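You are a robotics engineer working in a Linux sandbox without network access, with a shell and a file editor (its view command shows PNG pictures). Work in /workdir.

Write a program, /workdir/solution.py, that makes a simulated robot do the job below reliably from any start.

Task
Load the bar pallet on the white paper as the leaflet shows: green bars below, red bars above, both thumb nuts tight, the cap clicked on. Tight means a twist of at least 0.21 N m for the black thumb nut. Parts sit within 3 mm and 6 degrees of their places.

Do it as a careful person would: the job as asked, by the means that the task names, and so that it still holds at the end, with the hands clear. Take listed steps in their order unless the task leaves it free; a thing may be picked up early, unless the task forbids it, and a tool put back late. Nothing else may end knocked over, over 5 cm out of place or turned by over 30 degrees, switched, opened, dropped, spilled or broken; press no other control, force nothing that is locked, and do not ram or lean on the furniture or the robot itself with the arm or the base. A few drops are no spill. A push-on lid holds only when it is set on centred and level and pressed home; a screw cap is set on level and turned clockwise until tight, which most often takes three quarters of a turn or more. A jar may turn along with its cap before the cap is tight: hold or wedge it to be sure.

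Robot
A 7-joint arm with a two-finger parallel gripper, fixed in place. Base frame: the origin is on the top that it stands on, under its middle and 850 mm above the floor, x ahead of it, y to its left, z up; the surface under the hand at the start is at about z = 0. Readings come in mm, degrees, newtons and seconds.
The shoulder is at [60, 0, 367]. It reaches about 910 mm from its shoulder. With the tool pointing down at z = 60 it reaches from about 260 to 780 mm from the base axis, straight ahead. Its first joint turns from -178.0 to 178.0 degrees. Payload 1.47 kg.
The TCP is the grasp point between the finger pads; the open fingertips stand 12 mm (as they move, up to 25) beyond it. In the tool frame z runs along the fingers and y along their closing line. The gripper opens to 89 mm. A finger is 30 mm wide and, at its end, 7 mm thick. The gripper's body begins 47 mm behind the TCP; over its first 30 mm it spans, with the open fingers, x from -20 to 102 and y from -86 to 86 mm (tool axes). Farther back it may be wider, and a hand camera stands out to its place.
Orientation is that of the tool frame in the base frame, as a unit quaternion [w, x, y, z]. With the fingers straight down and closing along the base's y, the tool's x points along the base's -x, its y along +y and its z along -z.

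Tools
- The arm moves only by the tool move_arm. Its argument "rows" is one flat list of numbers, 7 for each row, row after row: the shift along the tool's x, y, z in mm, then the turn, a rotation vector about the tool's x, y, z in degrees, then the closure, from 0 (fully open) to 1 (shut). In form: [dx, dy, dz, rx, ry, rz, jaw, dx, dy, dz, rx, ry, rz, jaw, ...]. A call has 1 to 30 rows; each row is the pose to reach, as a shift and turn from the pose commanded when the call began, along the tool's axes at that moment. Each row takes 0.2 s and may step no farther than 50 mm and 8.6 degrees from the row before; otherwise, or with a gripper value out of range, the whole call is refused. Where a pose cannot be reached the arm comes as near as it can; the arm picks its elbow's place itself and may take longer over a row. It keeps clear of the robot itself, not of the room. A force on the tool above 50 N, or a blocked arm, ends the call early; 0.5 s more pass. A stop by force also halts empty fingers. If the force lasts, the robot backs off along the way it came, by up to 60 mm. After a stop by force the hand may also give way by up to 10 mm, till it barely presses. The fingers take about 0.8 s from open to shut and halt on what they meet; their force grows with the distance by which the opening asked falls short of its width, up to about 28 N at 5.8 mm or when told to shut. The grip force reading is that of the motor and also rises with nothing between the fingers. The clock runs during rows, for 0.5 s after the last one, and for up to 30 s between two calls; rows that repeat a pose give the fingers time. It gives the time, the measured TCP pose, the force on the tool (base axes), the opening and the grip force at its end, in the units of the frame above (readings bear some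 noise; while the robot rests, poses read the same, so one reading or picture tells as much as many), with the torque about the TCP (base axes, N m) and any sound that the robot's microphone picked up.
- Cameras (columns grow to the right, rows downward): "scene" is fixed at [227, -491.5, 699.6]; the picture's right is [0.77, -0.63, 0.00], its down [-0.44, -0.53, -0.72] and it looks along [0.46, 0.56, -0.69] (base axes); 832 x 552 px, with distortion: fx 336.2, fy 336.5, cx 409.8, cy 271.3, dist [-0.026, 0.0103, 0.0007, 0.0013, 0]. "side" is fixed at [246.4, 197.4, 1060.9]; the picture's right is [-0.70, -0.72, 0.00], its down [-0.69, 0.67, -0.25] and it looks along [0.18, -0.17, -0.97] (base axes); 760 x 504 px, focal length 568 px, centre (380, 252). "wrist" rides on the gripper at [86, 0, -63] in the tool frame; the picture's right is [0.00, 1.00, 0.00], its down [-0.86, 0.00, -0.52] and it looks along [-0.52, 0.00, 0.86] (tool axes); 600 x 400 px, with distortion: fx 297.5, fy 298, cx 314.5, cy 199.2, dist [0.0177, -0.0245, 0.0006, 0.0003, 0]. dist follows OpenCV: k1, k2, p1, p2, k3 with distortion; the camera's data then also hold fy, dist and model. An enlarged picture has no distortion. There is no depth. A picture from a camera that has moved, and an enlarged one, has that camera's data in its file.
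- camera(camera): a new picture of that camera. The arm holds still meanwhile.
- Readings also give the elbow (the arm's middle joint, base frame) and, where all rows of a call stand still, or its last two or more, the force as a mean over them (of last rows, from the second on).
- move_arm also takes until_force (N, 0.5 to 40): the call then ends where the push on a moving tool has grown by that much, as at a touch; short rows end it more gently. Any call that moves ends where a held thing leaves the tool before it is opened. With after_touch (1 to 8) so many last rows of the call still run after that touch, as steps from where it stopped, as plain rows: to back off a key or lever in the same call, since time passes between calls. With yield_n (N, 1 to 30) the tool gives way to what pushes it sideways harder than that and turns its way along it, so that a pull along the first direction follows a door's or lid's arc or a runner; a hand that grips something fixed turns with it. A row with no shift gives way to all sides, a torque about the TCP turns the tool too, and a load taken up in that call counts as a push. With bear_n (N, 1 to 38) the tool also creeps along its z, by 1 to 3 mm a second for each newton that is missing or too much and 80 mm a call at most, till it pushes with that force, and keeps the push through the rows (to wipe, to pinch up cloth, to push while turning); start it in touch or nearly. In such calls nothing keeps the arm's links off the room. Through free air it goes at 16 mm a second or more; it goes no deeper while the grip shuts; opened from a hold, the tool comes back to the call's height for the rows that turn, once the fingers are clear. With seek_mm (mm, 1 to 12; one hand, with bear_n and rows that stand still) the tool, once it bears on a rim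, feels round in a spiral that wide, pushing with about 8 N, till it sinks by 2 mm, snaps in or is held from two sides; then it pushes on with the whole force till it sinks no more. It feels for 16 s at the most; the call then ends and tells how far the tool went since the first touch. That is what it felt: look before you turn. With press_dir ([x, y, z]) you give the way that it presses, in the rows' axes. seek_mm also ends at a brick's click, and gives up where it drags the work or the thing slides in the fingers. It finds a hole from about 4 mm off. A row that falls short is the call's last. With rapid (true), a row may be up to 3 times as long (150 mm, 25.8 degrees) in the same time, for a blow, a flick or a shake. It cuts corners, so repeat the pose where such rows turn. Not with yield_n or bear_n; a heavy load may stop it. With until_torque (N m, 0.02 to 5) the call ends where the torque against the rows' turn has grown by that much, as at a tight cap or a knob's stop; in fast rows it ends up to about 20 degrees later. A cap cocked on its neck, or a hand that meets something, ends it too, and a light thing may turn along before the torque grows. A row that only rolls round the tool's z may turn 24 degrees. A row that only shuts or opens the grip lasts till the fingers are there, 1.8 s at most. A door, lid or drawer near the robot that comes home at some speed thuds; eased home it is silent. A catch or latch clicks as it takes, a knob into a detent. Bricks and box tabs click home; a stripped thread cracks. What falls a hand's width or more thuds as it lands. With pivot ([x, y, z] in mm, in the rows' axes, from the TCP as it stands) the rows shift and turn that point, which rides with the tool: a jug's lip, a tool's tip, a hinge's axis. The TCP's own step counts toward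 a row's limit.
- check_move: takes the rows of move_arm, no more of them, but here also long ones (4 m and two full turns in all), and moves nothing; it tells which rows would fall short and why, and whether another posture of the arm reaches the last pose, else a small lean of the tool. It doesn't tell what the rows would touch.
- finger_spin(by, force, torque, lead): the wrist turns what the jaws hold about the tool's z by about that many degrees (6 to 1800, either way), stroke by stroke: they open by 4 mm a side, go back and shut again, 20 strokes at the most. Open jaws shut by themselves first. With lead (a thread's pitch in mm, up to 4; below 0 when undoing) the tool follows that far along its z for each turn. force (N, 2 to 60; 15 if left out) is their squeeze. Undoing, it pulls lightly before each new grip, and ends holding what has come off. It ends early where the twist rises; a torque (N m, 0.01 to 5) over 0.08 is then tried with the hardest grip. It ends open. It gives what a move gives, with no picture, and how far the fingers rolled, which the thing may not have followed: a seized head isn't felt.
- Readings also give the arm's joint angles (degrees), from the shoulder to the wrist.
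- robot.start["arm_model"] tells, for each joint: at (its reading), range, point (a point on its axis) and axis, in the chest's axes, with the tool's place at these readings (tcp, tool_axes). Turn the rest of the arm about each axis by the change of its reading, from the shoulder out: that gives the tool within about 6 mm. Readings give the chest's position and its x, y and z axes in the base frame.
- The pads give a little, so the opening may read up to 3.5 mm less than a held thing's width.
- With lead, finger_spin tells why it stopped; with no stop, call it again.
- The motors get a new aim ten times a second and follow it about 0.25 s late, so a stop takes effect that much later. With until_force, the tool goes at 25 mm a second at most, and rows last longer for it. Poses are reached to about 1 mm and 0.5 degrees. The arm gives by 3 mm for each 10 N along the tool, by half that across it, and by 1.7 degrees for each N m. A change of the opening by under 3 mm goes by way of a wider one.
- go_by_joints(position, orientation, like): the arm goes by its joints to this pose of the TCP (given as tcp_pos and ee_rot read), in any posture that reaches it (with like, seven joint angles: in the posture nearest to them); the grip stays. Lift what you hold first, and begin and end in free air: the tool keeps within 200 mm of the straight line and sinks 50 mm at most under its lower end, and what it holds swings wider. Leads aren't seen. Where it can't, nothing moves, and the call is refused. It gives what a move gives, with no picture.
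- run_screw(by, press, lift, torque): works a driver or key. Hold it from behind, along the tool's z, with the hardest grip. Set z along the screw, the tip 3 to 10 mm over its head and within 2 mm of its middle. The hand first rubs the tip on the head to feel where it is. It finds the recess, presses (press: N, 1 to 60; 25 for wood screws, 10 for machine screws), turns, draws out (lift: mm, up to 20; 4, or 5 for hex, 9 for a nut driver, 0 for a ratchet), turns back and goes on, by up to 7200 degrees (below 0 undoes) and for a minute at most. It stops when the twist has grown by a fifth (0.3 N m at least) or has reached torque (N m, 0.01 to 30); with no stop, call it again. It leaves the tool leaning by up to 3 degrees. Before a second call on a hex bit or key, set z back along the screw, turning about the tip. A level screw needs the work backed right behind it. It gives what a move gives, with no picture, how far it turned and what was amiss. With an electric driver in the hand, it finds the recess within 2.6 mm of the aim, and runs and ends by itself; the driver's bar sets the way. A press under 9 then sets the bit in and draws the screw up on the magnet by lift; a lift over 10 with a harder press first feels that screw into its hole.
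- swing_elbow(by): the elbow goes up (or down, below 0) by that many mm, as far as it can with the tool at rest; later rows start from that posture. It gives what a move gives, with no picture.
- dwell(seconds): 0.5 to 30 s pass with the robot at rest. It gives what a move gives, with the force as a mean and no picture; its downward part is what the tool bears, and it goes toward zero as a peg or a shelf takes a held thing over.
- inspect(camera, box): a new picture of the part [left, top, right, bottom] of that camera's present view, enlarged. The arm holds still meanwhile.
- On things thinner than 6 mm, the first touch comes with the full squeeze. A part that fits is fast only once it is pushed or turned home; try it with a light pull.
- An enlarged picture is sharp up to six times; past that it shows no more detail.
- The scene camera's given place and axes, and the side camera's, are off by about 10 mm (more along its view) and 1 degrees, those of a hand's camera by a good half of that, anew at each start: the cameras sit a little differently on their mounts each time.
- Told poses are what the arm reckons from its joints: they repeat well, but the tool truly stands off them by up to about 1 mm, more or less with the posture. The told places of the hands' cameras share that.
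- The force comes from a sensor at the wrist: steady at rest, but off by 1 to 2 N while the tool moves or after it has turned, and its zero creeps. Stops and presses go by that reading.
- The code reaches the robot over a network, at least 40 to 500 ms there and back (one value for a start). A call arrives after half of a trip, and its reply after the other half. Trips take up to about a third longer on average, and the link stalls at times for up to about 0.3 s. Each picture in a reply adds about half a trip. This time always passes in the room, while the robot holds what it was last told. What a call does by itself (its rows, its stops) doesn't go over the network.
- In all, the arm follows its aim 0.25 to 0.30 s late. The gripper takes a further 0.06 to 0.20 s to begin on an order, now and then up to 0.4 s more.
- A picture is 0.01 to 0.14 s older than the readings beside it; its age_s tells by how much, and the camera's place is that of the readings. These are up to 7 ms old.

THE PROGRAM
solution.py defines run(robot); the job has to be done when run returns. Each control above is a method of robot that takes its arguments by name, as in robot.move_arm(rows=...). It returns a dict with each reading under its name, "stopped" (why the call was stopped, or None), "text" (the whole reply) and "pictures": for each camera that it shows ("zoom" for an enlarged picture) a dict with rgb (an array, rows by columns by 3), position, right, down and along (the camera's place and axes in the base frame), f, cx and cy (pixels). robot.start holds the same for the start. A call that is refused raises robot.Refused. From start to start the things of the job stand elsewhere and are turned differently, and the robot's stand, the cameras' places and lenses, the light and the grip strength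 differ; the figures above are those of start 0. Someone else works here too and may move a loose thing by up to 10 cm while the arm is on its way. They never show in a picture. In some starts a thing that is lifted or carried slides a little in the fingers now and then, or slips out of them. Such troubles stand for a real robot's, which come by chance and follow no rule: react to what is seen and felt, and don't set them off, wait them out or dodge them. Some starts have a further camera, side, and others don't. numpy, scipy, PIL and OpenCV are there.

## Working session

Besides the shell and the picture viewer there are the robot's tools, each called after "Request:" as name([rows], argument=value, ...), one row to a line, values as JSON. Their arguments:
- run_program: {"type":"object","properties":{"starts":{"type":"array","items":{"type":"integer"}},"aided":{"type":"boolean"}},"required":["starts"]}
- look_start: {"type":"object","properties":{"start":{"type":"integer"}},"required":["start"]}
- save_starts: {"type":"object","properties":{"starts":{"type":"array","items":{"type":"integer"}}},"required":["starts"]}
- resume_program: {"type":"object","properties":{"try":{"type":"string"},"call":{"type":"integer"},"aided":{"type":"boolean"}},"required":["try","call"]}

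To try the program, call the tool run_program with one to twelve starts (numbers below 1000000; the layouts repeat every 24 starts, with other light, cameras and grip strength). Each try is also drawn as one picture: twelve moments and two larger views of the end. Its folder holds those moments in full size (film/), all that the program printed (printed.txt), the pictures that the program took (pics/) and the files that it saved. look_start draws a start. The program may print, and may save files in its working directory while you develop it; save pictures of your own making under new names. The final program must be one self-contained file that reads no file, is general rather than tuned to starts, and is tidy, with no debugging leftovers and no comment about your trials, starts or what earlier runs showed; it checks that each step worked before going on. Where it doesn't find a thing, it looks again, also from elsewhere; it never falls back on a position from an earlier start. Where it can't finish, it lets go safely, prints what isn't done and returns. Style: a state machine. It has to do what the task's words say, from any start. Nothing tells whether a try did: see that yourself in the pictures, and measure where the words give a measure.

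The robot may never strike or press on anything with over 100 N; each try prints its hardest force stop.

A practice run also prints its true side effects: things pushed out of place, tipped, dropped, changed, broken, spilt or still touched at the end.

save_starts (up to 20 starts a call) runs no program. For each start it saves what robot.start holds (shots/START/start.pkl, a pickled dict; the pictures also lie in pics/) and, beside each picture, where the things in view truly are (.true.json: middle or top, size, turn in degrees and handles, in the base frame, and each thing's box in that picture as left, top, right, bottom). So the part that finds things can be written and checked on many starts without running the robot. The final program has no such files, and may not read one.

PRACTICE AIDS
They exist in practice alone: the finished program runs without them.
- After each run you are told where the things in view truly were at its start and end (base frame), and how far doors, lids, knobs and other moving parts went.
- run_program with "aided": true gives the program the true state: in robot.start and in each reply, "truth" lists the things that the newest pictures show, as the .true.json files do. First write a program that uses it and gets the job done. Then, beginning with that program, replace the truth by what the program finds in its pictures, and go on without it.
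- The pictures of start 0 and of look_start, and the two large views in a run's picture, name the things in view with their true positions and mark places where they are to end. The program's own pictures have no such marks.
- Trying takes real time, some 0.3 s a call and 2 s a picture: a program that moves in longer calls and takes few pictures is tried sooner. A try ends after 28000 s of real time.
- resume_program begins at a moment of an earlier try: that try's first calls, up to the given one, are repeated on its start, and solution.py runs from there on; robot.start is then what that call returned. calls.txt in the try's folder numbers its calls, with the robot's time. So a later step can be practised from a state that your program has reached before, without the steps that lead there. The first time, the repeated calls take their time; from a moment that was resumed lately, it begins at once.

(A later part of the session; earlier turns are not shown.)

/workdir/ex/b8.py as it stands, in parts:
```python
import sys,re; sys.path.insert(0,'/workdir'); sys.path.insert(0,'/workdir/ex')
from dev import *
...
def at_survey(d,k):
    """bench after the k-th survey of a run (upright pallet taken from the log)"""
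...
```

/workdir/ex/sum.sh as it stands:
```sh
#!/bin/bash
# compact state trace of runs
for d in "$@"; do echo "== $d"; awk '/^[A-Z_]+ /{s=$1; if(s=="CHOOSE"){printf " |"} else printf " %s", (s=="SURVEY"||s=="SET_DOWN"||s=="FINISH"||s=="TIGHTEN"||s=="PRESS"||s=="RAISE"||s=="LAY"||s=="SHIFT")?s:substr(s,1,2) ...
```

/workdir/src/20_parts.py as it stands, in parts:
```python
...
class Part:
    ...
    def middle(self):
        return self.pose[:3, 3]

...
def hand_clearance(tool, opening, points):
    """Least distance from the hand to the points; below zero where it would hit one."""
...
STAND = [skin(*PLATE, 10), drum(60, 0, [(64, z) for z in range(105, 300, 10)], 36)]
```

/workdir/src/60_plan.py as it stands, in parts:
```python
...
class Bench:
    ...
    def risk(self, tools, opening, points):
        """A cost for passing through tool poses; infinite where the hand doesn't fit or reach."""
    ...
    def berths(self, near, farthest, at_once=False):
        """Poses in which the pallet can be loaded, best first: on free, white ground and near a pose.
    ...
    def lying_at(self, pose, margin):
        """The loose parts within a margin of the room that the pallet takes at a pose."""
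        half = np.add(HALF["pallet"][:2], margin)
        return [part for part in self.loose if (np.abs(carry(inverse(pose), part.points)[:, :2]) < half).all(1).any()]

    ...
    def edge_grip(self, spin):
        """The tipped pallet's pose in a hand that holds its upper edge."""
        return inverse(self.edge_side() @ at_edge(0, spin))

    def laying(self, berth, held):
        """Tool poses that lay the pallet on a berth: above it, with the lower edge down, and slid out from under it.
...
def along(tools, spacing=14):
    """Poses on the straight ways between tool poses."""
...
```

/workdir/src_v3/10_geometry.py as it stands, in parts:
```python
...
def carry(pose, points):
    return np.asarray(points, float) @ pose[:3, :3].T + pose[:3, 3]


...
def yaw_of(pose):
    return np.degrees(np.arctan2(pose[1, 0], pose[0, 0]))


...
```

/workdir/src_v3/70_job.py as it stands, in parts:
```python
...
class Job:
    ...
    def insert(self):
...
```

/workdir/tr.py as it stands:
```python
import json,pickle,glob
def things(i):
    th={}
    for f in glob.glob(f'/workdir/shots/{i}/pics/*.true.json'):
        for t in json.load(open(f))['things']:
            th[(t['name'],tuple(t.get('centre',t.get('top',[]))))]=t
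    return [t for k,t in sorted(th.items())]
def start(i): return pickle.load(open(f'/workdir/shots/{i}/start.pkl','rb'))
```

View /workdir/tmp/a.png

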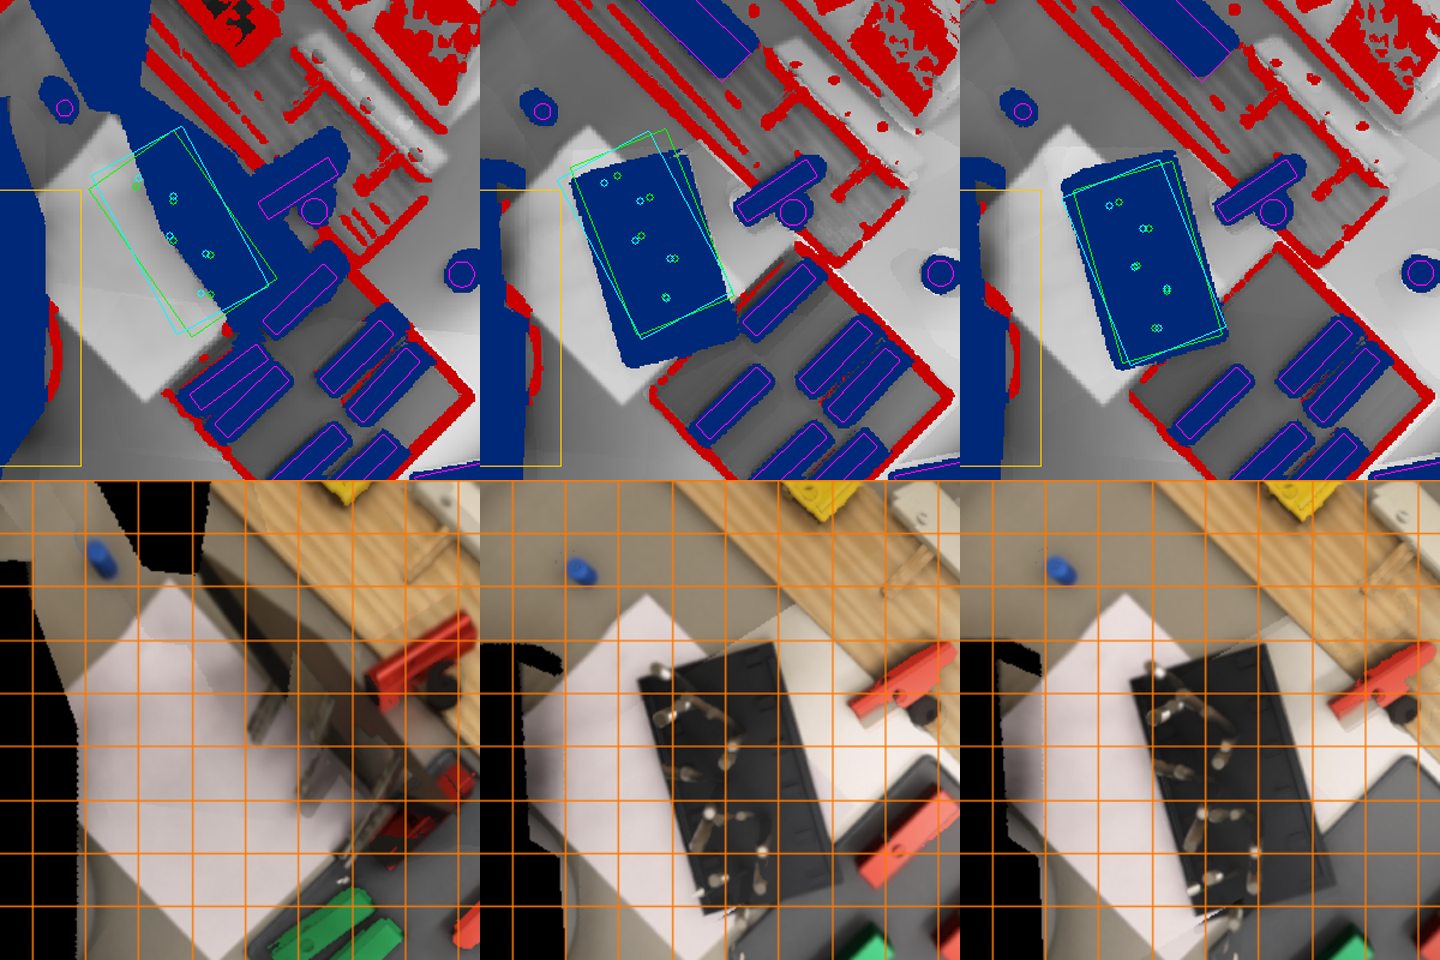

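```bash
cd /workdir && cat > ex/b9.py <<'E'
import sys,re; sys.path.insert(0,'/workdir'); sys.path.insert(0,'/workdir/ex')
from b8 import *
ims=[]
for d in sys.argv[1:]:
    b,V=at_survey(d,0)
    B=b.berths(b.pallet.pose,160)
    print(d,b.pallet.middle.round(),round(yaw_of(b.pallet.pose)))
    for p in B[:12]:
        but=b.lying_at(p,14); out=[]
        for spin in (0,180):
            held=b.edge_grip(spin); L=b.laying(p,held)
            pts=np.vstack(STAND+[q.points for q in b.loose if q not in but])
            r=b.risk(L,62,pts); r0=b.risk(L,62,np.vstack(STAND))
            cl=min([(min(hand_clearance(T,62,q.points) for T in along(L)),q.kind,q.middle[:2].round().tolist()) for q in b.loose if q not in but])
            out.append((round(r,1),round(r0,1),round(cl[0]),cl[1:]))
        c=carry(p,[(x,y,0) for x in(-113,113) for y in(-65,65)])
        print('  ',p[:2,3].round(),round(yaw_of(p)),'tray %d'%((c[:,0]-c[:,1]).max()-291),[q.kind for q in but],out)
E
python3 ex/b9.py 020_start8 020_start6 020_start12 020_start16 020_start21; grep -n "berth" runs/020_start{6,12,16,21}/log.txt | cut -c1-130
```

```text
020_start8 [353. 142.  78.] 125
   [269. 158.] 125 tray -6 [] [(inf, inf, 6, ('red', [413.0, 214.0])), (inf, inf, 6, ('red', [413.0, 214.0]))]
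   [265. 162.] 119 tray -8 [] [(inf, np.float64(4.5), -1, ('red', [413.0, 214.0])), (inf, np.float64(4.5), -1, ('red', [413.0, 214.0]))]
   [269. 162.] 131 tray -17 [] [(inf, inf, 19, ('red', [413.0, 214.0])), (inf, inf, 19, ('red', [413.0, 214.0]))]
   [261. 162.] 113 tray -9 [] [(inf, np.float64(3.4), -2, ('red', [413.0, 214.0])), (inf, np.float64(3.4), -2, ('red', [413.0, 214.0]))]
   [233. 190.] 119 tray -68 [] [(inf, inf, 34, ('red', [413.0, 214.0])), (inf, inf, 34, ('red', [413.0, 214.0]))]
   [221. 202.] 125 tray -98 [] [(inf, inf, 40, ('cap', [121.0, 315.0])), (inf, inf, 40, ('cap', [121.0, 315.0]))]
   [269. 158.] 137 tray -17 [] [(inf, inf, 26, ('red', [413.0, 214.0])), (inf, inf, 26, ('red', [413.0, 214.0]))]
   [261. 166.] 107 tray -11 [] [(inf, np.float64(2.6), -3, ('red', [413.0, 214.0])), (inf, np.float64(2.6), -3, ('red', [413.0, 214.0]))]
   [221. 214.] 131 tray -117 [] [(inf, inf, 40, ('cap', [121.0, 315.0])), (inf, inf, 40, ('cap', [121.0, 315.0]))]
   [269. 146.] 143 tray 2 [] [(inf, inf, 28, ('red', [413.0, 214.0])), (inf, inf, 28, ('red', [413.0, 214.0]))]
   [221. 226.] 137 tray -133 ['cap', 'red'] [(inf, inf, 40, ('green', [326.0, -22.0])), (inf, inf, 40, ('green', [326.0, -22.0]))]
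   [229. 242.] 143 tray -133 ['cap'] [(inf, inf, 40, ('green', [326.0, -22.0])), (inf, inf, 40, ('green', [326.0, -22.0]))]
020_start6 [363. 129.  73.] 133
   [267. 161.] 133 tray -21 ['nut'] [(np.float64(0.0), np.float64(0.0), 24, ('strap', [470.0, 258.0])), (np.float64(0.0), np.float64(0.0), 24, ('strap', [470.0, 258.0]))]
   [267. 157.] 127 tray -9 ['nut'] [(np.float64(0.0), np.float64(0.0), 26, ('strap', [470.0, 258.0])), (np.float64(0.0), np.float64(0.0), 26, ('strap', [470.0, 258.0]))]
   [267. 157.] 121 tray -3 ['nut'] [(np.float64(0.0), np.float64(0.0), 27, ('strap', [470.0, 258.0])), (np.float64(0.0), np.float64(0.0), 27, ('strap', [470.0, 258.0]))]
   [275. 157.] 151 tray 5 ['nut'] [(np.float64(0.0), np.float64(0.0), 25, ('strap', [470.0, 258.0])), (np.float64(0.0), np.float64(0.0), 25, ('strap', [470.0, 258.0]))]
   [283. 165.] 145 tray 0 ['nut'] [(np.float64(1.1), np.float64(1.1), 17, ('strap', [470.0, 258.0])), (np.float64(1.1), np.float64(1.1), 17, ('strap', [470.0, 258.0]))]
   [291. 173.] 139 tray -7 ['nut'] [(np.float64(1.9), np.float64(1.9), 9, ('strap', [470.0, 258.0])), (np.float64(1.9), np.float64(1.9), 9, ('strap', [470.0, 258.0]))]
   [263. 153.] 115 tray 1 ['nut'] [(np.float64(0.0), np.float64(0.0), 33, ('strap', [470.0, 258.0])), (np.float64(0.0), np.float64(0.0), 33, ('strap', [470.0, 258.0]))]
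   [271. 165.] 157 tray -2 ['nut'] [(np.float64(0.0), np.float64(0.0), 28, ('divider', [300.0, 439.0])), (np.float64(0.0), np.float64(0.0), 28, ('divider', [300.0, 439.0]))]
   [263. 153.] 109 tray 3 ['nut'] [(np.float64(0.0), np.float64(0.0), 36, ('strap', [470.0, 258.0])), (np.float64(0.0), np.float64(0.0), 36, ('strap', [470.0, 258.0]))]
   [287. 153.] 157 tray 25 ['nut'] [(np.float64(0.2), np.float64(0.2), 25, ('strap', [470.0, 258.0])), (np.float64(0.2), np.float64(0.2), 25, ('strap', [470.0, 258.0]))]
   [267. 165.] 139 tray -23 ['nut'] [(np.float64(0.1), np.float64(0.1), 22, ('strap', [470.0, 258.0])), (np.float64(0.1), np.float64(0.1), 22, ('strap', [470.0, 258.0]))]
   [303. 141.] 157 tray 53 ['nut'] [(np.float64(0.7), np.float64(0.7), 23, ('strap', [470.0, 258.0])), (np.float64(0.7), np.float64(0.7), 23, ('strap', [470.0, 258.0]))]
020_start12 [326. 129.  76.] 147
   [234. 189.] 117 tray -64 [] [(np.float64(0.5), np.float64(0.5), 9, ('cap', [336.0, 213.0])), (np.float64(0.5), np.float64(0.5), 9, ('cap', [336.0, 213.0]))]
   [258. 153.] 111 tray -1 ['nut'] [(np.float64(0.0), np.float64(0.0), 8, ('cap', [336.0, 213.0])), (np.float64(0.0), np.float64(0.0), 8, ('cap', [336.0, 213.0]))]
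   [238. 153.] -75 tray -20 [] [(inf, inf, 40, ('cap', [336.0, 213.0])), (inf, inf, 40, ('cap', [336.0, 213.0]))]
   [234. 149.] -69 tray -21 [] [(inf, inf, 40, ('cap', [336.0, 213.0])), (inf, inf, 40, ('cap', [336.0, 213.0]))]
   [238. 149.] -63 tray -20 [] [(inf, inf, 40, ('cap', [336.0, 213.0])), (inf, inf, 40, ('cap', [336.0, 213.0]))]
   [262. 149.] 117 tray 3 [] [(np.float64(0.0), np.float64(0.0), 6, ('cap', [336.0, 213.0])), (np.float64(0.0), np.float64(0.0), 6, ('cap', [336.0, 213.0]))]
   [246. 157.] -57 tray -25 [] [(inf, inf, 40, ('cap', [336.0, 213.0])), (inf, inf, 40, ('cap', [336.0, 213.0]))]
   [242. 169.] -81 tray -34 ['nut'] [(inf, inf, 40, ('cap', [336.0, 213.0])), (inf, inf, 40, ('cap', [336.0, 213.0]))]
   [254. 141.] -51 tray -8 [] [(inf, inf, 40, ('cap', [336.0, 213.0])), (inf, inf, 40, ('cap', [336.0, 213.0]))]
   [258. 137.] -45 tray -9 [] [(inf, inf, 40, ('cap', [336.0, 213.0])), (inf, inf, 40, ('cap', [336.0, 213.0]))]
   [250. 177.] 111 tray -33 ['nut'] [(np.float64(1.2), np.float64(0.2), 3, ('cap', [336.0, 213.0])), (np.float64(1.2), np.float64(0.2), 3, ('cap', [336.0, 213.0]))]
   [222. 201.] 123 tray -93 [] [(np.float64(0.7), np.float64(0.7), 12, ('nut', [322.0, 250.0])), (np.float64(0.7), np.float64(0.7), 12, ('nut', [322.0, 250.0]))]
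020_start16 [362. 121.  81.] 121
   [266. 153.] 121 tray 0 ['red'] [(np.float64(0.2), np.float64(0.2), 10, ('cap', [348.0, 233.0])), (np.float64(0.2), np.float64(0.2), 10, ('cap', [348.0, 233.0]))]
   [262. 149.] 115 tray 3 ['red'] [(np.float64(0.0), np.float64(0.0), 19, ('cap', [348.0, 233.0])), (np.float64(0.0), np.float64(0.0), 19, ('cap', [348.0, 233.0]))]
   [266. 149.] 109 tray 10 ['red'] [(np.float64(0.0), np.float64(0.0), 28, ('cap', [348.0, 233.0])), (np.float64(0.0), np.float64(0.0), 28, ('cap', [348.0, 233.0]))]
   [270. 161.] 127 tray -11 ['red'] [(np.float64(1.0), np.float64(1.0), 9, ('cap', [348.0, 233.0])), (np.float64(1.0), np.float64(1.0), 9, ('cap', [348.0, 233.0]))]
   [270. 165.] 133 tray -23 ['red'] [(np.float64(1.1), np.float64(1.1), 8, ('cap', [348.0, 233.0])), (np.float64(1.1), np.float64(1.1), 8, ('cap', [348.0, 233.0]))]
   [270. 157.] 145 tray -3 ['red'] [(np.float64(0.8), np.float64(0.8), 9, ('cap', [348.0, 233.0])), (np.float64(0.8), np.float64(0.8), 9, ('cap', [348.0, 233.0]))]
   [238. 185.] 115 tray -56 ['red'] [(np.float64(0.1), np.float64(0.1), 11, ('cap', [348.0, 233.0])), (np.float64(0.1), np.float64(0.1), 11, ('cap', [348.0, 233.0]))]
   [282. 161.] 139 tray -3 ['red'] [(np.float64(1.7), np.float64(1.7), 5, ('cap', [348.0, 233.0])), (np.float64(1.7), np.float64(1.7), 5, ('cap', [348.0, 233.0]))]
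   [282. 149.] 151 tray 21 ['red'] [(np.float64(0.8), np.float64(0.8), 9, ('cap', [348.0, 233.0])), (np.float64(0.8), np.float64(0.8), 9, ('cap', [348.0, 233.0]))]
   [222. 197.] 121 tray -88 ['red'] [(np.float64(0.2), np.float64(0.2), 14, ('cap', [348.0, 233.0])), (np.float64(0.2), np.float64(0.2), 14, ('cap', [348.0, 233.0]))]
   [274. 165.] 157 tray 0 ['red'] [(np.float64(0.9), np.float64(0.9), 18, ('cap', [348.0, 233.0])), (np.float64(0.9), np.float64(0.9), 18, ('cap', [348.0, 233.0]))]
   [270. 153.] 103 tray 10 ['red'] [(np.float64(0.0), np.float64(0.0), 36, ('cap', [348.0, 233.0])), (np.float64(0.0), np.float64(0.0), 36, ('cap', [348.0, 233.0]))]
020_start21 [336. 122.  77.] 143
   [272. 162.] 143 tray -9 ['nut'] [(np.float64(0.2), np.float64(0.2), 7, ('nut', [354.0, 254.0])), (np.float64(0.2), np.float64(0.2), 7, ('nut', [354.0, 254.0]))]
   [268. 162.] 149 tray -7 [] [(np.float64(0.0), np.float64(0.0), 8, ('nut', [354.0, 254.0])), (np.float64(0.0), np.float64(0.0), 8, ('nut', [354.0, 254.0]))]
   [280. 158.] 155 tray 13 [] [(np.float64(0.1), np.float64(0.1), 8, ('nut', [354.0, 254.0])), (np.float64(0.1), np.float64(0.1), 8, ('nut', [354.0, 254.0]))]
   [268. 154.] 137 tray -13 ['nut'] [(np.float64(0.0), np.float64(0.0), 7, ('nut', [354.0, 254.0])), (np.float64(0.0), np.float64(0.0), 7, ('nut', [354.0, 254.0]))]
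   [268. 162.] 131 tray -19 ['nut'] [(np.float64(0.0), np.float64(0.0), 7, ('nut', [354.0, 254.0])), (np.float64(0.0), np.float64(0.0), 7, ('nut', [354.0, 254.0]))]
   [268. 142.] 131 tray 0 [] [(np.float64(0.0), np.float64(0.0), 7, ('nut', [354.0, 254.0])), (np.float64(0.0), np.float64(0.0), 7, ('nut', [354.0, 254.0]))]
   [268. 154.] 125 tray -4 [] [(np.float64(0.0), np.float64(0.0), 8, ('nut', [354.0, 254.0])), (np.float64(0.0), np.float64(0.0), 8, ('nut', [354.0, 254.0]))]
   [264. 150.] 119 tray 1 [] [(np.float64(0.0), np.float64(0.0), 18, ('nut', [354.0, 254.0])), (np.float64(0.0), np.float64(0.0), 18, ('nut', [354.0, 254.0]))]
   [260. 146.] 113 tray 5 [] [(np.float64(0.0), np.float64(0.0), 32, ('nut', [354.0, 254.0])), (np.float64(0.0), np.float64(0.0), 32, ('nut', [354.0, 254.0]))]
   [280. 166.] 161 tray 7 [] [(np.float64(0.3), np.float64(0.3), 12, ('nut', [354.0, 254.0])), (np.float64(0.3), np.float64(0.3), 12, ('nut', [354.0, 254.0]))]
   [276. 178.] 125 tray -20 ['nut'] [(np.float64(1.4), np.float64(1.4), 6, ('nut', [354.0, 254.0])), (np.float64(1.4), np.float64(1.4), 6, ('nut', [354.0, 254.0]))]
   [268. 150.] 107 tray 11 [] [(np.float64(0.0), np.float64(0.0), 40, ('divider', [297.0, 448.0])), (np.float64(0.0), np.float64(0.0), 40, ('divider', [297.0, 448.0]))]
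runs/020_start6/log.txt:43:  berth [299.3 141.1   0. ] y156.4 t0.0 pallet [363.3 129.1  73.6] y132.4 t58.0 cpu 0.9
runs/020_start6/log.txt:71:  berth [267.3 161.1   0. ] y132.4 t0.0 pallet [363.3 129.1  73.6] y132.4 t58.0 cpu 0.5
runs/020_start6/log.txt:98:  berth [267.3 161.1   0. ] y132.4 t0.0 pallet [215.3 237.1   0. ] y102.4 t0.0 cpu 3.9
runs/020_start6/log.txt:139:  berth [267.3 161.1   0. ] y132.4 t0.0 pallet [207.4 229.3  -1.1] y107.1 t0.3 cpu 0.9
runs/020_start6/log.txt:164:  berth [267.3 161.1   0. ] y132.4 t0.0 pallet [207.4 229.3  -1.1] y107.1 t0.3 cpu 0.6
runs/020_start12/log.txt:43:  berth [234.2 188.6   0. ] y117.0 t0.0 pallet [326.2 128.6  76.2] y147.0 t57.4 cpu 0.5
runs/020_start12/log.txt:69:  berth [234.2 188.6   0. ] y117.0 t0.0 pallet [234.2 188.6   0. ] y117.0 t0.0 cpu 7.0
runs/020_start12/log.txt:110:  berth [239.9 178.2   0. ] y117.0 t0.0 pallet [223.9 182.2  -0.8] y117.0 t0.2 cpu 0.6
runs/020_start16/log.txt:44:  berth [265.8 148.9   0. ] y121.7 t0.0 pallet [361.8 120.9  80.4] y121.7 t56.6 cpu 3.8
runs/020_start16/log.txt:68:  berth [265.8 148.9   0. ] y121.7 t0.0 pallet [361.8 120.9  80.4] y121.7 t56.6 cpu 0.5
runs/020_start16/log.txt:94:  berth [265.8 148.9   0. ] y121.7 t0.0 pallet [265.8 168.9   0. ] y121.7 t0.0 cpu 5.4
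runs/020_start16/log.txt:680:  berth [247.1 164.    0. ] y116.1 t0.0 pallet [243.1 160.    0.3] y110.1 t0.1 cpu 0.4
runs/020_start16/log.txt:719:  berth [246.9 163.9   0. ] y116.1 t0.0 pallet [242.9 159.9   0.4] y110.1 t0.0 cpu 0.4
runs/020_start16/log.txt:757:  berth [246.9 163.8   0. ] y116.2 t0.0 pallet [242.9 159.8   0.4] y110.2 t0.0 cpu 0.4
runs/020_start21/log.txt:39:  berth [268.3 146.5   0. ] y125.5 t0.0 pallet [336.3 122.5  77.5] y143.5 t57.1 cpu 0.5
runs/020_start21/log.txt:65:  berth [268.3 146.5   0. ] y125.5 t0.0 pallet [264.3 158.5   0. ] y119.5 t0.0 cpu 5.8
runs/020_start21/log.txt:105:  berth [257.1 171.6   0. ] y107.9 t0.0 pallet [249.1 163.6  -0.6] y107.9 t0.1 cpu 0.9
runs/020_start21/log.txt:132:  berth [257.1 171.6   0. ] y107.9 t0.0 pallet [249.1 163.6  -0.6] y107.9 t0.1 cpu 0.5
```

```bash
cd /workdir && python3 -c "
from tr import things
for i in (8,6,4,23):
    print(i)
    for t in things(i):
        if not any(k in t['name'] for k in ('anodised','nut','cap')): print('  ',{k:v for k,v in t.items() if k not in ('box','handles')})
"; cat src/20_parts.py
```

```text
8
   {'name': 'bar pallet', 'centre': [322.0, 115.0, 53.0], 'size': [226.0, 130.0, 92.0], 'yaw': -55.0, 'tilt': 123, 'foot_top_z': [-43.0, 150.0]}
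   {'name': 'white strap', 'centre': [498.0, 306.0, 12.0], 'size': [220.0, 50.0, 8.0], 'yaw': -45.0, 'tilt': 20, 'foot_top_z': [0.0, 24.0]}
   {'name': 'yellow divider', 'centre': [282.0, 444.0, 22.0], 'size': [220.0, 50.0, 11.0], 'yaw': -45.0, 'tilt': 0, 'foot_top_z': [16.0, 27.0]}
6
   {'name': 'bar pallet', 'centre': [335.0, 104.0, 49.0], 'size': [226.0, 130.0, 92.0], 'yaw': -48.0, 'tilt': 123, 'foot_top_z': [-37.0, 135.0]}
   {'name': 'white strap', 'centre': [472.0, 259.0, 20.0], 'size': [220.0, 50.0, 8.0], 'yaw': -47.0, 'tilt': 0, 'foot_top_z': [16.0, 24.0]}
   {'name': 'yellow divider', 'centre': [301.0, 441.0, 22.0], 'size': [220.0, 50.0, 11.0], 'yaw': -47.0, 'tilt': 0, 'foot_top_z': [16.0, 27.0]}
4
   {'name': 'network lead', 'centre': [420.0, -174.0, 37.0], 'corners': [[566.0, -182.0, -10.0], [566.0, -182.0, -10.0], [298.0, -201.0, 114.0], [298.0, -221.0, 115.0]], 'top_z': 116.0}
   {'name': 'white strap', 'centre': [513.0, 365.0, 20.0], 'size': [220.0, 50.0, 8.0], 'yaw': -90.0, 'tilt': 0, 'foot_top_z': [16.0, 24.0]}
   {'name': 'yellow divider', 'centre': [513.0, 615.0, 22.0], 'size': [220.0, 50.0, 11.0], 'yaw': -90.0, 'tilt': 0, 'foot_top_z': [16.0, 27.0]}
23
   {'name': 'bar tray', 'centre': [280.0, 160.0, 5.0], 'size': [270.0, 270.0, 10.0], 'yaw': -90.0, 'tilt': 0, 'foot_top_z': [0.0, 10.0]}
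   {'name': 'white strap', 'centre': [525.0, 369.0, 20.0], 'size': [220.0, 50.0, 8.0], 'yaw': -88.0, 'tilt': 0, 'foot_top_z': [16.0, 24.0]}
   {'name': 'yellow divider', 'centre': [518.0, 619.0, 22.0], 'size': [220.0, 50.0, 11.0], 'yaw': -88.0, 'tilt': 0, 'foot_top_z': [16.0, 27.0]}
# ---------------------------------------------------------------- the parts and the hand

# Every part has its origin in its middle and its holes along z. A bar's x points to its hole.
# The pallet's origin is under its middle; pins 0, 2 and 4 stand on its +y side.
PINS = [(41.0 * (k - 2), 14.0 * (-1) ** k, top) for k, top in enumerate((92.0, 78.0, 88.0, 78.0, 92.0))]
BAR_HOLE = 14.0
PALLET_TOP = 12.0
HALF = {"green": (52.5, 12.5, 12.5), "red": (52.5, 12.5, 12.5), "divider": (110.0, 25.0, 4.0),
        "strap": (110.0, 25.0, 4.0), "nut": (15.7, 15.7, 8.0), "cap": (10.0, 10.0, 9.0),
        "pallet": (113.0, 65.0, 6.0)}
TIPPED = frame((0, 0, 61), turn((-123, 0, 0)))  # how the pallet lies when it has fallen on to its pins
BARS, PLATES, ROUND = ("green", "red"), ("divider", "strap"), ("nut", "cap")
# The leaflet's steps: part, height of its underside on the pallet, pins.
LEAFLET = [("green", 12.0, (0, 1, 2, 3, 4)), ("divider", 37.0, (2,)), ("red", 45.0, (0, 1, 2, 3, 4)),
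           ("strap", 70.0, (2,)), ("nut", 78.0, (0, 4)), ("cap", 78.0, (2,))]


class Shape:
    """A part as the camera sees it: convex solids, round rims and the creases between faces."""

    def __init__(self, solids, rims=(), creases=(), corners=None):
        self.solids = solids    # (corners, the cue that is stronger inside the outline)
        self.rims = rims        # (middle, outward normal, radius, cue)
        self.creases = creases  # (both ends, the normals of both faces)
        self.corners = solids[0][0] if corners is None else corners


def box_creases(half):
    faces = np.vstack([np.eye(3), -np.eye(3)])
    return [(half * (a + b + np.outer((1, -1), np.cross(a, b))), np.array([a, b]))
            for a, b in itertools.combinations(faces, 2) if a @ b == 0]


def make_shape(kind):
    half = np.array(HALF[kind])
    if kind in BARS:
        normals = np.array([UP, -UP, (0, 1, 0), (0, -1, 0)])
        rims = [((BAR_HOLE, 0, 0) + 12.5 * n, n, 5.4, "hole") for n in normals]
        return Shape([(block(-half, half, 1.6), kind)], rims, box_creases(half - 1.0))
    if kind in PLATES:
        rims = [((x, y, 0) + 4 * n, n, 5.5, "hole") for x, y, _ in PINS for n in (UP, -UP)]
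        return Shape([(block(-half, half), "yellow" if kind == "divider" else "any")], rims, box_creases(half))
    if kind == "nut":
        knob = drum(0, 0, [(15.7, -3), (15.7, 8)], 48)
        rims = [(8 * UP, UP, 5.1, "any"), (8 * UP, UP, 15.7, "any"),
                (-8 * UP, -UP, 5.1, "hole"), (-8 * UP, -UP, 11.0, "any"), (-3 * UP, -UP, 15.7, "any")]
        return Shape([(knob, "dark")], rims, corners=np.vstack([knob, drum(0, 0, [(11, -8)])]))
    if kind == "cap":
        return Shape([(drum(0, 0, [(10, -9), (10, 7.4), (8.4, 9)]), "blue")], [(-9 * UP, -UP, 5.2, "hole")])
    pins = [(drum(x, y, [(5, top - 22), (5, top - 2.5), (3.6, top)], 16), "any") for x, y, top in PINS]
    return Shape([(block((-113, -65, 0), (113, 65, PALLET_TOP), 1.5), "dark")] + pins)


def skin(low, high, spacing):
    """Points on the faces of a box."""
    ticks = [np.linspace(a, b, int(np.ceil((b - a) / spacing)) + 1) for a, b in zip(low, high)]
    grid = np.stack(np.meshgrid(*ticks), -1).reshape(-1, 3)
    return grid[(np.isclose(grid, low) | np.isclose(grid, high)).any(1)]


def make_skin(kind):
    half = np.array(HALF[kind])
    if kind in ROUND:
        return drum(0, 0, [(r * half[0], z * half[2]) for r in (0.5, 1) for z in (-1, 0, 1)], 16)
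    if kind == "pallet":
        pins = [drum(x, y, [(5, z) for z in np.arange(top, PALLET_TOP, -5)], 8) for x, y, top in PINS]
        return np.vstack(pins + [skin((-113, -65, 0), (113, 65, PALLET_TOP + 4), 8)])
    return skin(-half, half, 6)


SHAPE = {kind: make_shape(kind) for kind in HALF}
SKIN = {kind: make_skin(kind) for kind in HALF}
# From close by a bar's bevels show as double lines and its ends gleam, so only its outline counts.
HELD_SHAPE = {**SHAPE, **dict.fromkeys(BARS, Shape([(SHAPE["red"].corners, "any")], SHAPE["red"].rims))}


def seat_on_pallet(kind, pin):
    """Where a part belongs, in the pallet's frame."""
    x, y, _ = PINS[pin]
    z = next(level for name, level, _ in LEAFLET if name == kind) + HALF[kind][2]
    if kind in BARS:
        return flat(x, 0, z, 90 * np.sign(y))
    return flat(0, 0, z, 0) if kind in PLATES else flat(x, y, z, 0)


def loaded_shape(seated):
    """The pallet and the parts on it as one shape."""
    solids, creases = list(SHAPE["pallet"].solids), []
    for kind, pin in seated:
        seat = seat_on_pallet(kind, pin)
        solids += [(carry(seat, corners), name) for corners, name in SHAPE[kind].solids]
        creases += [(carry(seat, ends), normals @ seat[:3, :3].T) for ends, normals in SHAPE[kind].creases]
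    return Shape(solids, creases=creases)


class Part:
    """A part at a pose.

    `share` is how much of its outline lies on edges in the best view, `agreed` the mean of that over
    the views, and `score` the count of outline points on an edge less a penalty for the others.
    """

    def __init__(self, kind, pose, shape=None):
        self.kind, self.pose, self.shape = kind, pose, shape or SHAPE[kind]
        self.share = self.agreed = self.score = 0.0
        self.views = []

    @property
    def middle(self):
        return self.pose[:3, 3]

    @property
    def corners(self):
        return carry(self.pose, SHAPE[self.kind].corners)

    @property
    def points(self):
        return carry(self.pose, SKIN[self.kind])


FULL_OPENING = 88.8
CAMERA_IN_TOOL = np.array([86.0, 0.0, -63.0])


def tip_reach(opening):
    """How far the fingertips stand beyond the TCP."""
    return np.sqrt(55.0 ** 2 - (opening / 2 - 9) ** 2) - 30.0


def finger_boxes(opening):
    """Both fingers with their links as (low, high) corners in the tool frame."""
    tip, inner = tip_reach(opening), opening / 2
    one = [((-15, inner, tip - 20), (15, inner + 7, tip)), ((-16, inner, tip - 38), (16, inner + 13, tip - 20)),
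           ((-16, inner, tip - 50), (16, inner + 22, tip - 38)), ((-16, inner, tip - 70), (16, inner + 34, tip - 50))]
    return one + [((a[0], -b[1], a[2]), (b[0], -a[1], b[2])) for a, b in one]


def hand_boxes(opening):
    wide = max(55.0, opening / 2 + 42)
    return np.array(finger_boxes(opening) + [
        ((-10, -wide, -100), (10, wide, -45)), ((-22, -55, -75), (22, 55, -47)),
        ((-32, -58, -110), (32, 58, -75)), ((-44, -58, -210), (44, 58, -110)),
        ((-68, -26, -145), (-30, 26, -82)), ((66, -17, -86), (104, 17, -46)), ((30, -8, -125), (80, 8, -70))], float)


def hand_clearance(tool, opening, points):
    """Least distance from the hand to the points; below zero where it would hit one."""
    local = carry(inverse(tool), points)
    local = local[(np.abs(local - (18, 0, -92)) < (125, 125, 158)).all(1)]
    if not len(local):
        return 40.0
    boxes = hand_boxes(opening)
    outside = np.maximum(boxes[:, 0, None] - local, local - boxes[:, 1, None])
    return float(min(40.0, (np.linalg.norm(np.maximum(outside, 0), axis=2) + np.minimum(outside.max(2), 0)).min()))


def hand_lowest(tool, opening):
    """Heights of the lowest point of the fingertips and of the rest of the hand."""
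    heights = [carry(tool, block(*box))[:, 2].min() for box in hand_boxes(opening)]
    return min(heights[0], heights[4]), min(heights[1:4] + heights[5:])


# The robot's own plate and foot.
PLATE = np.array([(-135, -132, 74), (141, 212, 101)])
STAND = [skin(*PLATE, 10), drum(60, 0, [(64, z) for z in range(105, 300, 10)], 36)]
```

```bash
cd /workdir && ex/sum.sh runs/020_start{6,12,16,21,14,4,11,13,1,18}; python3 -c "
from tr import things
import collections
S=collections.defaultdict(set)
for i in range(24):
    for t in things(i):
        if not any(k in t['name'] for k in ('anodised','nut','cap','strap','divider')): S[t['name']].add((i,tuple(t.get('size',()))))
for k,v in S.items(): print(k,sorted(v))
"
```

```text
== runs/020_start6
 SURVEY |n AP PI SET_DOWN | RAISE LAY SURVEY |n AP PI SET_DOWN | SHIFT SURVEY |g .(-0.7) |g .(-0.4) |g .(1.0) |g ~(-0.3) |g AP PI AP |g .(-0.4) |d .(2.1) |r .(-0.6) |r .(-1.3) |r .(-0.3) |r .(-0.6) |r ~(-0.6) |s ~(1.3) |n AP PI AL IN~ TIGHTEN(9.2)(4.3)(0.3) CH(0.0) |n AP PI AL IN TIGHTEN(9.6)(4.8)(0.8) CH(0.5) |c AP PI AL IN PRESS CH(2.3) | FINISH
== runs/020_start12
 SURVEY | RAISE LAY SURVEY | SHIFT SURVEY |g .(0.3) |g .(0.1) |g AP PI AL IN~~ CH(-0.1) |g .(0.3) |g ~(-1.4) |d .(1.4) |r .(-0.7) |r .(-0.8) |r .(-0.4) |r .(-0.7) |r .(-0.6) |s .(1.3) |n AP PI AL IN~ TIGHTEN(9.4)(4.5)(1.4) CH(1.7) |n AP PI AL IN TIGHTEN(9.3)(4.4)(0.7) CH(0.6) |c AP PI AL SET_DOWN |c AP PI AL IN PRESS CH(1.6) | FINISH
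== runs/020_start16
 SURVEY |r AP PI SET_DOWN | RAISE LAY SURVEY |g .(-0.0) |g .(0.1) |g .(-1.3) |g ~(-0.4) |g ~(-1.2) |d .(0.8) |r .(-1.1) |r .(-1.0) |r .(-0.4) |r AP PI AL IN~~ AL IN~ CH(-0.8) |r .(-0.4) |s .(0.6) |n AP PI AL IN TIGHTEN(8.6)(3.7)(-0.4) CH(-0.6) |n AP PI AL IN TIGHTEN(9.4)(5.1)(0.0)(0.2) CH(0.0) | SHIFT SURVEY | SHIFT SURVEY | SHIFT SURVEY |c AP PI AL IN PRESS CH(1.1) | FINISH
== runs/020_start21
 SURVEY | RAISE LAY SURVEY |n AP PI SET_DOWN | SHIFT SURVEY |g .(-1.0) |g .(-0.6) |g .(1.2) |g .(-0.7) |g .(-0.1) |d .(1.1) |r AP PI AL SURVEY |r .(-0.9) |r .(-1.2) |r AP PI AL AL IN CH(-1.4) |r .(0.2) |r AP PI AL SURVEY |r ~(-0.2) |s .(0.8) |n AP PI AL IN~ TIGHTEN(8.5)(3.7)(-0.5) CH(-0.6) |n AP PI AL SET_DOWN |n AP PI AL IN TIGHTEN(9.2)(5.1)(0.5)(-0.1) CH(-0.3) | SURVEY | SURVEY |c AP PI AL!THUD SURVEY |c AP PI AP PI AL SET_DOWN |c AP PI SURVEY |c AP PI AL IN PRESS CH(1.6) | FINISH
== runs/020_start14
 SURVEY | SHIFT SURVEY |g AP PI AL AL IN CH(0.1) |g .(-0.5) |g AP PI AL SURVEY |g AP PI AL SET_DOWN |g .(-0.3) |g AP PI AL SET_DOWN |g .(0.9) |g AP PI AL SET_DOWN |g AP PI AL IN~~ AL IN~ CH(-0.6) |d .(1.2) |r AP PI AL SURVEY |r .(-0.5) |r AP PI AL IN~~ AL IN~ CH(-0.3) |r .(0.2) |r AP PI AL AL AL IN CH(-0.7) |r AP PI AL IN~~~ CH(-0.5) |s .(1.1) |n AP PI AP |n AP PI AL IN TIGHTEN(9.1)(4.2)(-0.2) CH(-0.2) |n AP PI AL IN TIGHTEN(9.2)(4.5)(0.0)(0.1) CH(-0.3) |c AP PI AL IN PRESS CH(1.8) | FINISH
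== runs/020_start4
 SURVEY |g .(-0.7) |g .(0.2) |g .(0.6) |g AP PI AL IN~~ CH(-0.1) |g AP PI AL IN~~~ CH(1.0) |d .(1.2) |r AP PI AL SURVEY |r .(0.1) |r ~(-0.1) |r .(-0.2) |r .(0.1) |r .(-0.1) |s .(0.5) |n AP PI AL SURVEY |n AP PI AL IN TIGHTEN(9.2)(4.1)(0.3) CH(0.5) |n AP PI AL IN TIGHTEN(8.8)(4.1)(0.4) CH(0.3) |c AP PI AL IN PRESS CH(1.8) | FINISH
== runs/020_start11
 SURVEY |g .(-0.3) |g .(-0.6) |g .(1.0) |g .(0.3) |g AP PI AL SET_DOWN |g ~(-0.6) |d .(0.3) |r .(-0.4) |r AP PI AL IN~~ AL IN~~ CH(-1.7) |r .(-0.7) |r .(-0.6) |r ~(-0.4) |s .(-0.1) |n AP PI AL IN~ TIGHTEN(8.8)(4.3)(-0.3) CH(-0.4) |n AP PI AL IN TIGHTEN(9.2)(3.6)(-0.4) CH(-0.5) |c AP PI AL IN PRESS CH(1.4) | FINISH
== runs/020_start13
 SURVEY |g .(-1.0) |g .(-0.3) |g .(-0.4) |g .(0.4) |g AP PI AL SET_DOWN |g .(-1.2) |d .(0.1) |r .(-0.4) |r .(-0.6) |r .(-0.3) |r .(-0.4) |r .(-1.0) |s ~(0.3) |n AP PI AL IN~ TIGHTEN(8.6)(3.9)(-0.0) CH(-0.0) |n AP PI AL IN TIGHTEN(8.9)(4.1)(-0.1) CH(-0.4) |c AP PI AL IN PRESS CH(1.5) | FINISH
== runs/020_start1
 SURVEY |r AP PI SET_DOWN | SHIFT SURVEY |g .(-0.5) |g .(-0.4) |g ~(0.3) |g AP PI AL SET_DOWN |g .(-0.5) |g AP PI AL SET_DOWN |g ~(-1.3) |d .(1.3) |r .(-0.3) |r .(0.1) |r ~(-0.1) |r .(0.5) |r ~(-0.3) |s .(0.8) |n AP PI AL IN TIGHTEN(9.2)(4.7)(-0.1) CH(-0.1) |n AP PI AL IN TIGHTEN(9.6)(5.1)(0.4) CH(-0.1) |c AP PI AL IN PRESS CH(1.3) | FINISH
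== runs/020_start18
 SURVEY |g .(-0.4) |g .(-0.9) |g .(-0.8) |g .(0.8) |g AP PI AL SET_DOWN |g AP PI AL SURVEY |g .(-1.1) |d .(0.9) |r .(-0.6) |r .(-0.9) |r .(-0.1) |r .(-0.2) |r ~(0.3) |s .(4.3) |n AP PI AL IN TIGHTEN(9.2)(4.7)(0.8)(0.0) CH(-0.1) |n AP PI AL IN~ TIGHTEN(9.0)(6.0)(2.1)(0.4) CH(0.1) |c AP PI AL IN PRESS CH(1.6) | FINISH
bar pallet [(0, (226.0, 130.0, 92.0)), (5, (226.0, 130.0, 92.0)), (6, (226.0, 130.0, 92.0)), (7, (226.0, 130.0, 92.0)), (8, (226.0, 130.0, 92.0)), (9, (226.0, 130.0, 92.0)), (13, (226.0, 130.0, 92.0)), (14, (226.0, 130.0, 92.0)), (21, (226.0, 130.0, 92.0)), (22, (226.0, 130.0, 92.0))]
bar tray [(1, (270.0, 270.0, 10.0)), (3, (270.0, 270.0, 10.0)), (11, (270.0, 270.0, 10.0)), (16, (270.0, 270.0, 10.0)), (23, (270.0, 270.0, 10.0))]
pallet leaflet [(2, (420.0, 193.0, 265.0)), (12, (420.0, 193.0, 265.0))]
network lead [(4, ()), (19, ())]
desk computer [(10, (197.0, 710.0, 549.0)), (17, (197.0, 710.0, 549.0)), (18, (197.0, 710.0, 549.0)), (20, (197.0, 710.0, 549.0))]
```

```bash
cd /workdir && sed -n 660,800p runs/020_start16/log.txt | grep -v -E "inspect|camera" | cut -c1-170
```

```text
  on pin 0.0 ((0.94), [0.3, -0.2])
   #499 1114s move_a [263.4  80.2 107.2] F [ 0.  -0.1  0.1] o 45.6 {'until_force': 7}   
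   #500 1131s finger [259.5  78.4 107.1] F [ 1.5 -0.9 -0.1] o 45.6 {'by': 438, 'torque': 0.2, 'force': 9, 'lead': 1.5} [ 28 -16 -12 180 -12  16 -38] STOP the twist at the
   #501 1144s finger [258.4  78.2 107. ] F [ 1.6 -0.8  0.2] o 45.6 {'by': 12, 'torque': 0.37} [ 28 -16 -10 180 -11  16 -35] STOP the twist at the wrist rose to the torque
   #502 1145s move_a [258.4  78.2 107. ] F [ 1.6 -0.9  0.2] o 45.6    
   #503 1146s move_a [258.2  78.6 107.6] F [ 0.8 -0.5  0.2] o 45.6    
   #504 1147s move_a [257.7  78.2 107. ] F [-0.1  0.2  0.4] o 45.6    
   #505 1148s move_a [257.9  78.5 131.9] F [-0.3  0.2  0.3] o 45.6    
   #506 1149s go_by_ [263.6  80.5 135.1] F [ 0.1 -0.2  0. ] o 45.6  [ 42 -28 -31 178 -29  29 -62]  
  pallet True [243.3 159.8   0.3] y110.0 t0.1 0.56
  on pin 0.2 ((0.95), [0.6, -0.9])
CHECK nut
   #510 1154s move_a [263.5  80.1 165.2] F [0.3 0.2 0.1] o 45.6    
  pallet True [243.1 160.    0.3] y110.1 t0.1 0.52
  on pin 0.0 ((0.98), [0.4, -0.6])
CHOOSE nut
  berth [247.1 164.    0. ] y116.1 t0.0 pallet [243.1 160.    0.3] y110.1 t0.1 cpu 0.4
SHIFT nut
   #514 1159s go_by_ [330.3 106.1 199.5] F [ 0.6 -0.4 -0.2] o 45.6  [ 21 -23   0 163   0  40 -62]  
   #515 1164s go_by_ [274.5 195.8 212.7] F [ 1.2 -0.8 -0.1] o 45.6  [ 40 -25   3 162   1  44 111]  
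   #516 1165s go_by_ [233.8 158.4 212.7] F [ 1.4 -0.9  0.1] o 45.6  [ 40 -41   3 171   2  49 111]  
  pallet True [243.  160.1   0.3] y110.1 t0.0 0.56
   #519 1169s move_a [234.  158.6 212.8] F [ 1.6 -0.7  0. ] o 35.6    
   #520 1171s move_a [228.7 154.8 166.9] F [ 1.2 -0.8  0.1] o 35.6    
   #521 1173s move_a [230.  155.3 122.5] F [0.1 0.  0.1] o 35.6 {'until_force': 6}   
   #522 1175s move_a [229.9 155.2 122.5] F [0.  0.  0.2] o 0.0    
   #523 1176s move_a [229.9 155.2 122.4] F [-0.1  0.   0.1] o 36.1    
   #524 1178s move_a [229.7 155.2 182.4] F [0.2 0.2 0.1] o 36.1    
SURVEY nut
   #525 1179s move_a [229.9 155.1 182.1] F [ 0.1 -0.1  0.1] o 88.8    
   #526 1180s go_by_ [274.2 195.9 200.6] F [-0.4  0.2 -0.2] o 88.8  [ 40 -23   3 163   2  41 110]  
   #527 1184s go_by_ [353.5  76.9 289.8] F [ 1.  -0.5 -0.2] o 88.8  [ 15 -31   0 152   0  59   7]  
   #528 1186s go_by_ [432.3 -42.2 379.8] F [-0.8  0.5  0. ] o 88.8  [ -5 -20  -1 128   0  72 -90]  
   #532 1194s go_by_ [431.6 -42.2 380. ] F [-1.2  0.6  0. ] o 88.8  [ -8 -20   2 128   1  72  89]  
   #538 1200s go_by_ [312.2 212.7 380.3] F [ 0.7 -0.3 -0.1] o 88.8  [ 38 -29   2 135   1  74  89]  
   #543 1206s go_by_ [313.5 212.3 209.7] F [ 0.8 -0.1  0. ] o 88.8  [ 36 -16   4 154   2  41  89]  
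   #546 1213s go_by_ [313.  212.7 210.2] F [-2.9  1.6  0.1] o 88.8  [ 42 -16  -2 155  -1  41 -89]  
   #549 1217s go_by_ [313.  211.9 381.1] F [-2.7  1.9 -0.1] o 88.8  [ 40 -29   0 136   0  74 -90]  
  pallet True [242.9 159.9   0.4] y110.1 t0.0 0.94
  mount [0.2, -0.4, -7.8, -0.4, 0.1, -0.0] pallet ('[242.9 159.9   0.4] y110.1 t0.0', (0.94), 375)
    cap [347.2 233.8   9.4] y0.0 t0.3 1.0 0.77
CHOOSE nut
  berth [246.9 163.9   0. ] y116.1 t0.0 pallet [242.9 159.9   0.4] y110.1 t0.0 cpu 0.4
SHIFT nut
   #552 1226s go_by_ [274.6 195.8 212. ] F [-0.1  0.3 -0.2] o 88.8  [ 39 -25   3 162   2  43 111]  
   #553 1227s go_by_ [233.4 158.7 212.3] F [ 0.1  0.1 -0.3] o 88.8  [ 40 -41   3 171   3  49 110]  
  pallet True [242.9 160.4   0.4] y110.1 t0.0 0.59
   #556 1232s move_a [233.7 158.9 212.4] F [ 0.   0.3 -0.2] o 36.4    
   #557 1234s move_a [229.  155.3 166.9] F [-0.2  0.4  0.1] o 36.4    
   #558 1237s move_a [229.9 155.4 122.4] F [-0.1 -0.1  0. ] o 36.4 {'until_force': 6}   
   #559 1238s move_a [229.9 155.5 122.3] F [ 0.2 -0.3 -0.2] o 0.0    
   #560 1239s move_a [229.9 155.5 122.3] F [ 0.3 -0.3 -0.2] o 36.1    
   #561 1241s move_a [230.2 155.8 182.9] F [0.3 0.1 0.1] o 36.1    
SURVEY nut
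   #562 1242s move_a [230.1 155.8 182.6] F [ 0.2  0.  -0.1] o 88.5    
   #563 1244s go_by_ [274.5 196.  200.1] F [ 0.2 -0.1 -0.1] o 88.5  [ 39 -23   3 162   2  41 109]  
   #564 1246s go_by_ [354.2  77.2 290.3] F [ 1.1 -0.6 -0.1] o 88.5  [ 15 -31   0 152   0  59   6]  
   #565 1249s go_by_ [432.3 -42.2 379.6] F [-0.4  0.5 -0.2] o 88.5  [ -5 -20  -1 128   0  72 -90]  
   #568 1256s go_by_ [432.2 -42.5 379.9] F [-0.9  0.5  0.2] o 88.5  [ -9 -20   2 128   1  72  89]  
   #574 1262s go_by_ [313.  213.1 379.8] F [ 0.8 -0.4 -0.1] o 88.5  [ 38 -29   2 135   1  74  89]  
   #579 1268s go_by_ [313.1 212.  210.1] F [ 0.7 -0.4  0.1] o 88.5  [ 36 -16   4 155   2  41  89]  
   #583 1276s go_by_ [312.7 212.5 210.6] F [-2.6  1.3  0.1] o 88.5  [ 42 -16  -2 155  -1  41 -89]  
   #586 1280s go_by_ [313.  212.1 381.1] F [-2.8  1.3  0.3] o 88.5  [ 40 -29   0 136   0  74 -90]  
  pallet True [242.9 159.8   0.4] y110.2 t0.0 0.95
  mount [0.2, -0.4, -7.8, -0.4, 0.1, -0.0] pallet ('[242.9 159.8   0.4] y110.2 t0.0', (0.95), 385)
    cap [346.9 233.7   8.9] y0.0 t0.2 1.0 0.77
CHOOSE nut
  berth [246.9 163.8   0. ] y116.2 t0.0 pallet [242.9 159.8   0.4] y110.2 t0.0 cpu 0.4
SHIFT nut
   #589 1289s go_by_ [274.4 195.6 212.3] F [ 0.3 -0.2 -0.1] o 88.5  [ 40 -25   3 162   2  44 111]  
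   #590 1290s go_by_ [234.1 158.7 212. ] F [0.2 0.  0.1] o 88.5  [ 40 -40   3 171   2  49 110]  
  pallet True [242.9 160.2   0.4] y110.1 t0.0 0.55
   #593 1295s move_a [234.  158.6 212.7] F [ 0.3 -0.2  0. ] o 36.1    
   #594 1296s move_a [229.8 154.9 167.8] F [ 0.1 -0.1 -0.1] o 36.1    
   #595 1299s move_a [229.8 155.3 122.7] F [0.1 0.  0.3] o 36.1 {'until_force': 6}   
   #596 1301s move_a [229.7 155.2 122.7] F [0.2 0.  0.2] o 0.0    
   #597 1302s move_a [229.7 155.2 122.6] F [0.  0.2 0.2] o 36.1    
   #598 1304s move_a [230.3 155.3 182.5] F [-0.1  0.  -0.4] o 36.1    
SURVEY nut
   #599 1305s move_a [229.9 155.1 182.2] F [-0.1  0.3 -0.1] o 88.8    
   #600 1306s go_by_ [274.4 196.5 200. ] F [-0.1  0.   0.1] o 88.8  [ 40 -23   3 162   2  41 110]  
   #601 1310s go_by_ [353.7  76.8 290. ] F [ 1.4 -0.8  0. ] o 88.8  [ 15 -31   0 152   0  59   7]  
   #602 1312s go_by_ [432.4 -41.6 380. ] F [-0.5  0.5  0. ] o 88.8  [ -5 -20  -1 128   0  72 -89]  
   #606 1320s go_by_ [432.4 -42.1 379.7] F [-1.1  0.6  0.1] o 88.8  [ -8 -20   1 128   0  72  90]  
   #612 1327s go_by_ [312.7 212.4 380.3] F [ 0.8 -0.2 -0.1] o 88.8  [ 38 -29   2 135   1  74  89]  
   #618 1334s go_by_ [313.1 212.4 209.8] F [0.7 0.1 0. ] o 88.8  [ 36 -16   4 154   2  41  89]  
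   #621 1341s go_by_ [312.7 212.  209.8] F [-2.5  1.9  0.3] o 88.8  [ 41 -16  -1 155   0  41 -90]  
   #624 1345s go_by_ [312.8 212.1 380.4] F [-3.1  1.5  0.2] o 88.8  [ 40 -29   0 136   0  73 -90]  
  pallet True [242.9 160.    0.3] y110.1 t0.1 0.9
  mount [0.2, -0.4, -7.8, -0.4, 0.1, -0.0] pallet ('[242.9 160.    0.3] y110.1 t0.1', (0.9), 339)
    cap [346.7 233.7   9.4] y0.0 t0.2 1.0 0.78
CHOOSE nut
  target cap [346.7 233.7   9.4] y0.0 t0.2 1.0 tool [346.7 233.8  33.4] y45.6 t0.2 cpu 4.7
APPROACH cap
   #628 1369s go_by_ [346.8 233.8 165.1] F [ 1.2 -0.2 -0.1] o 88.8  [ 35  -1   4 149   0  33  -6]  
```

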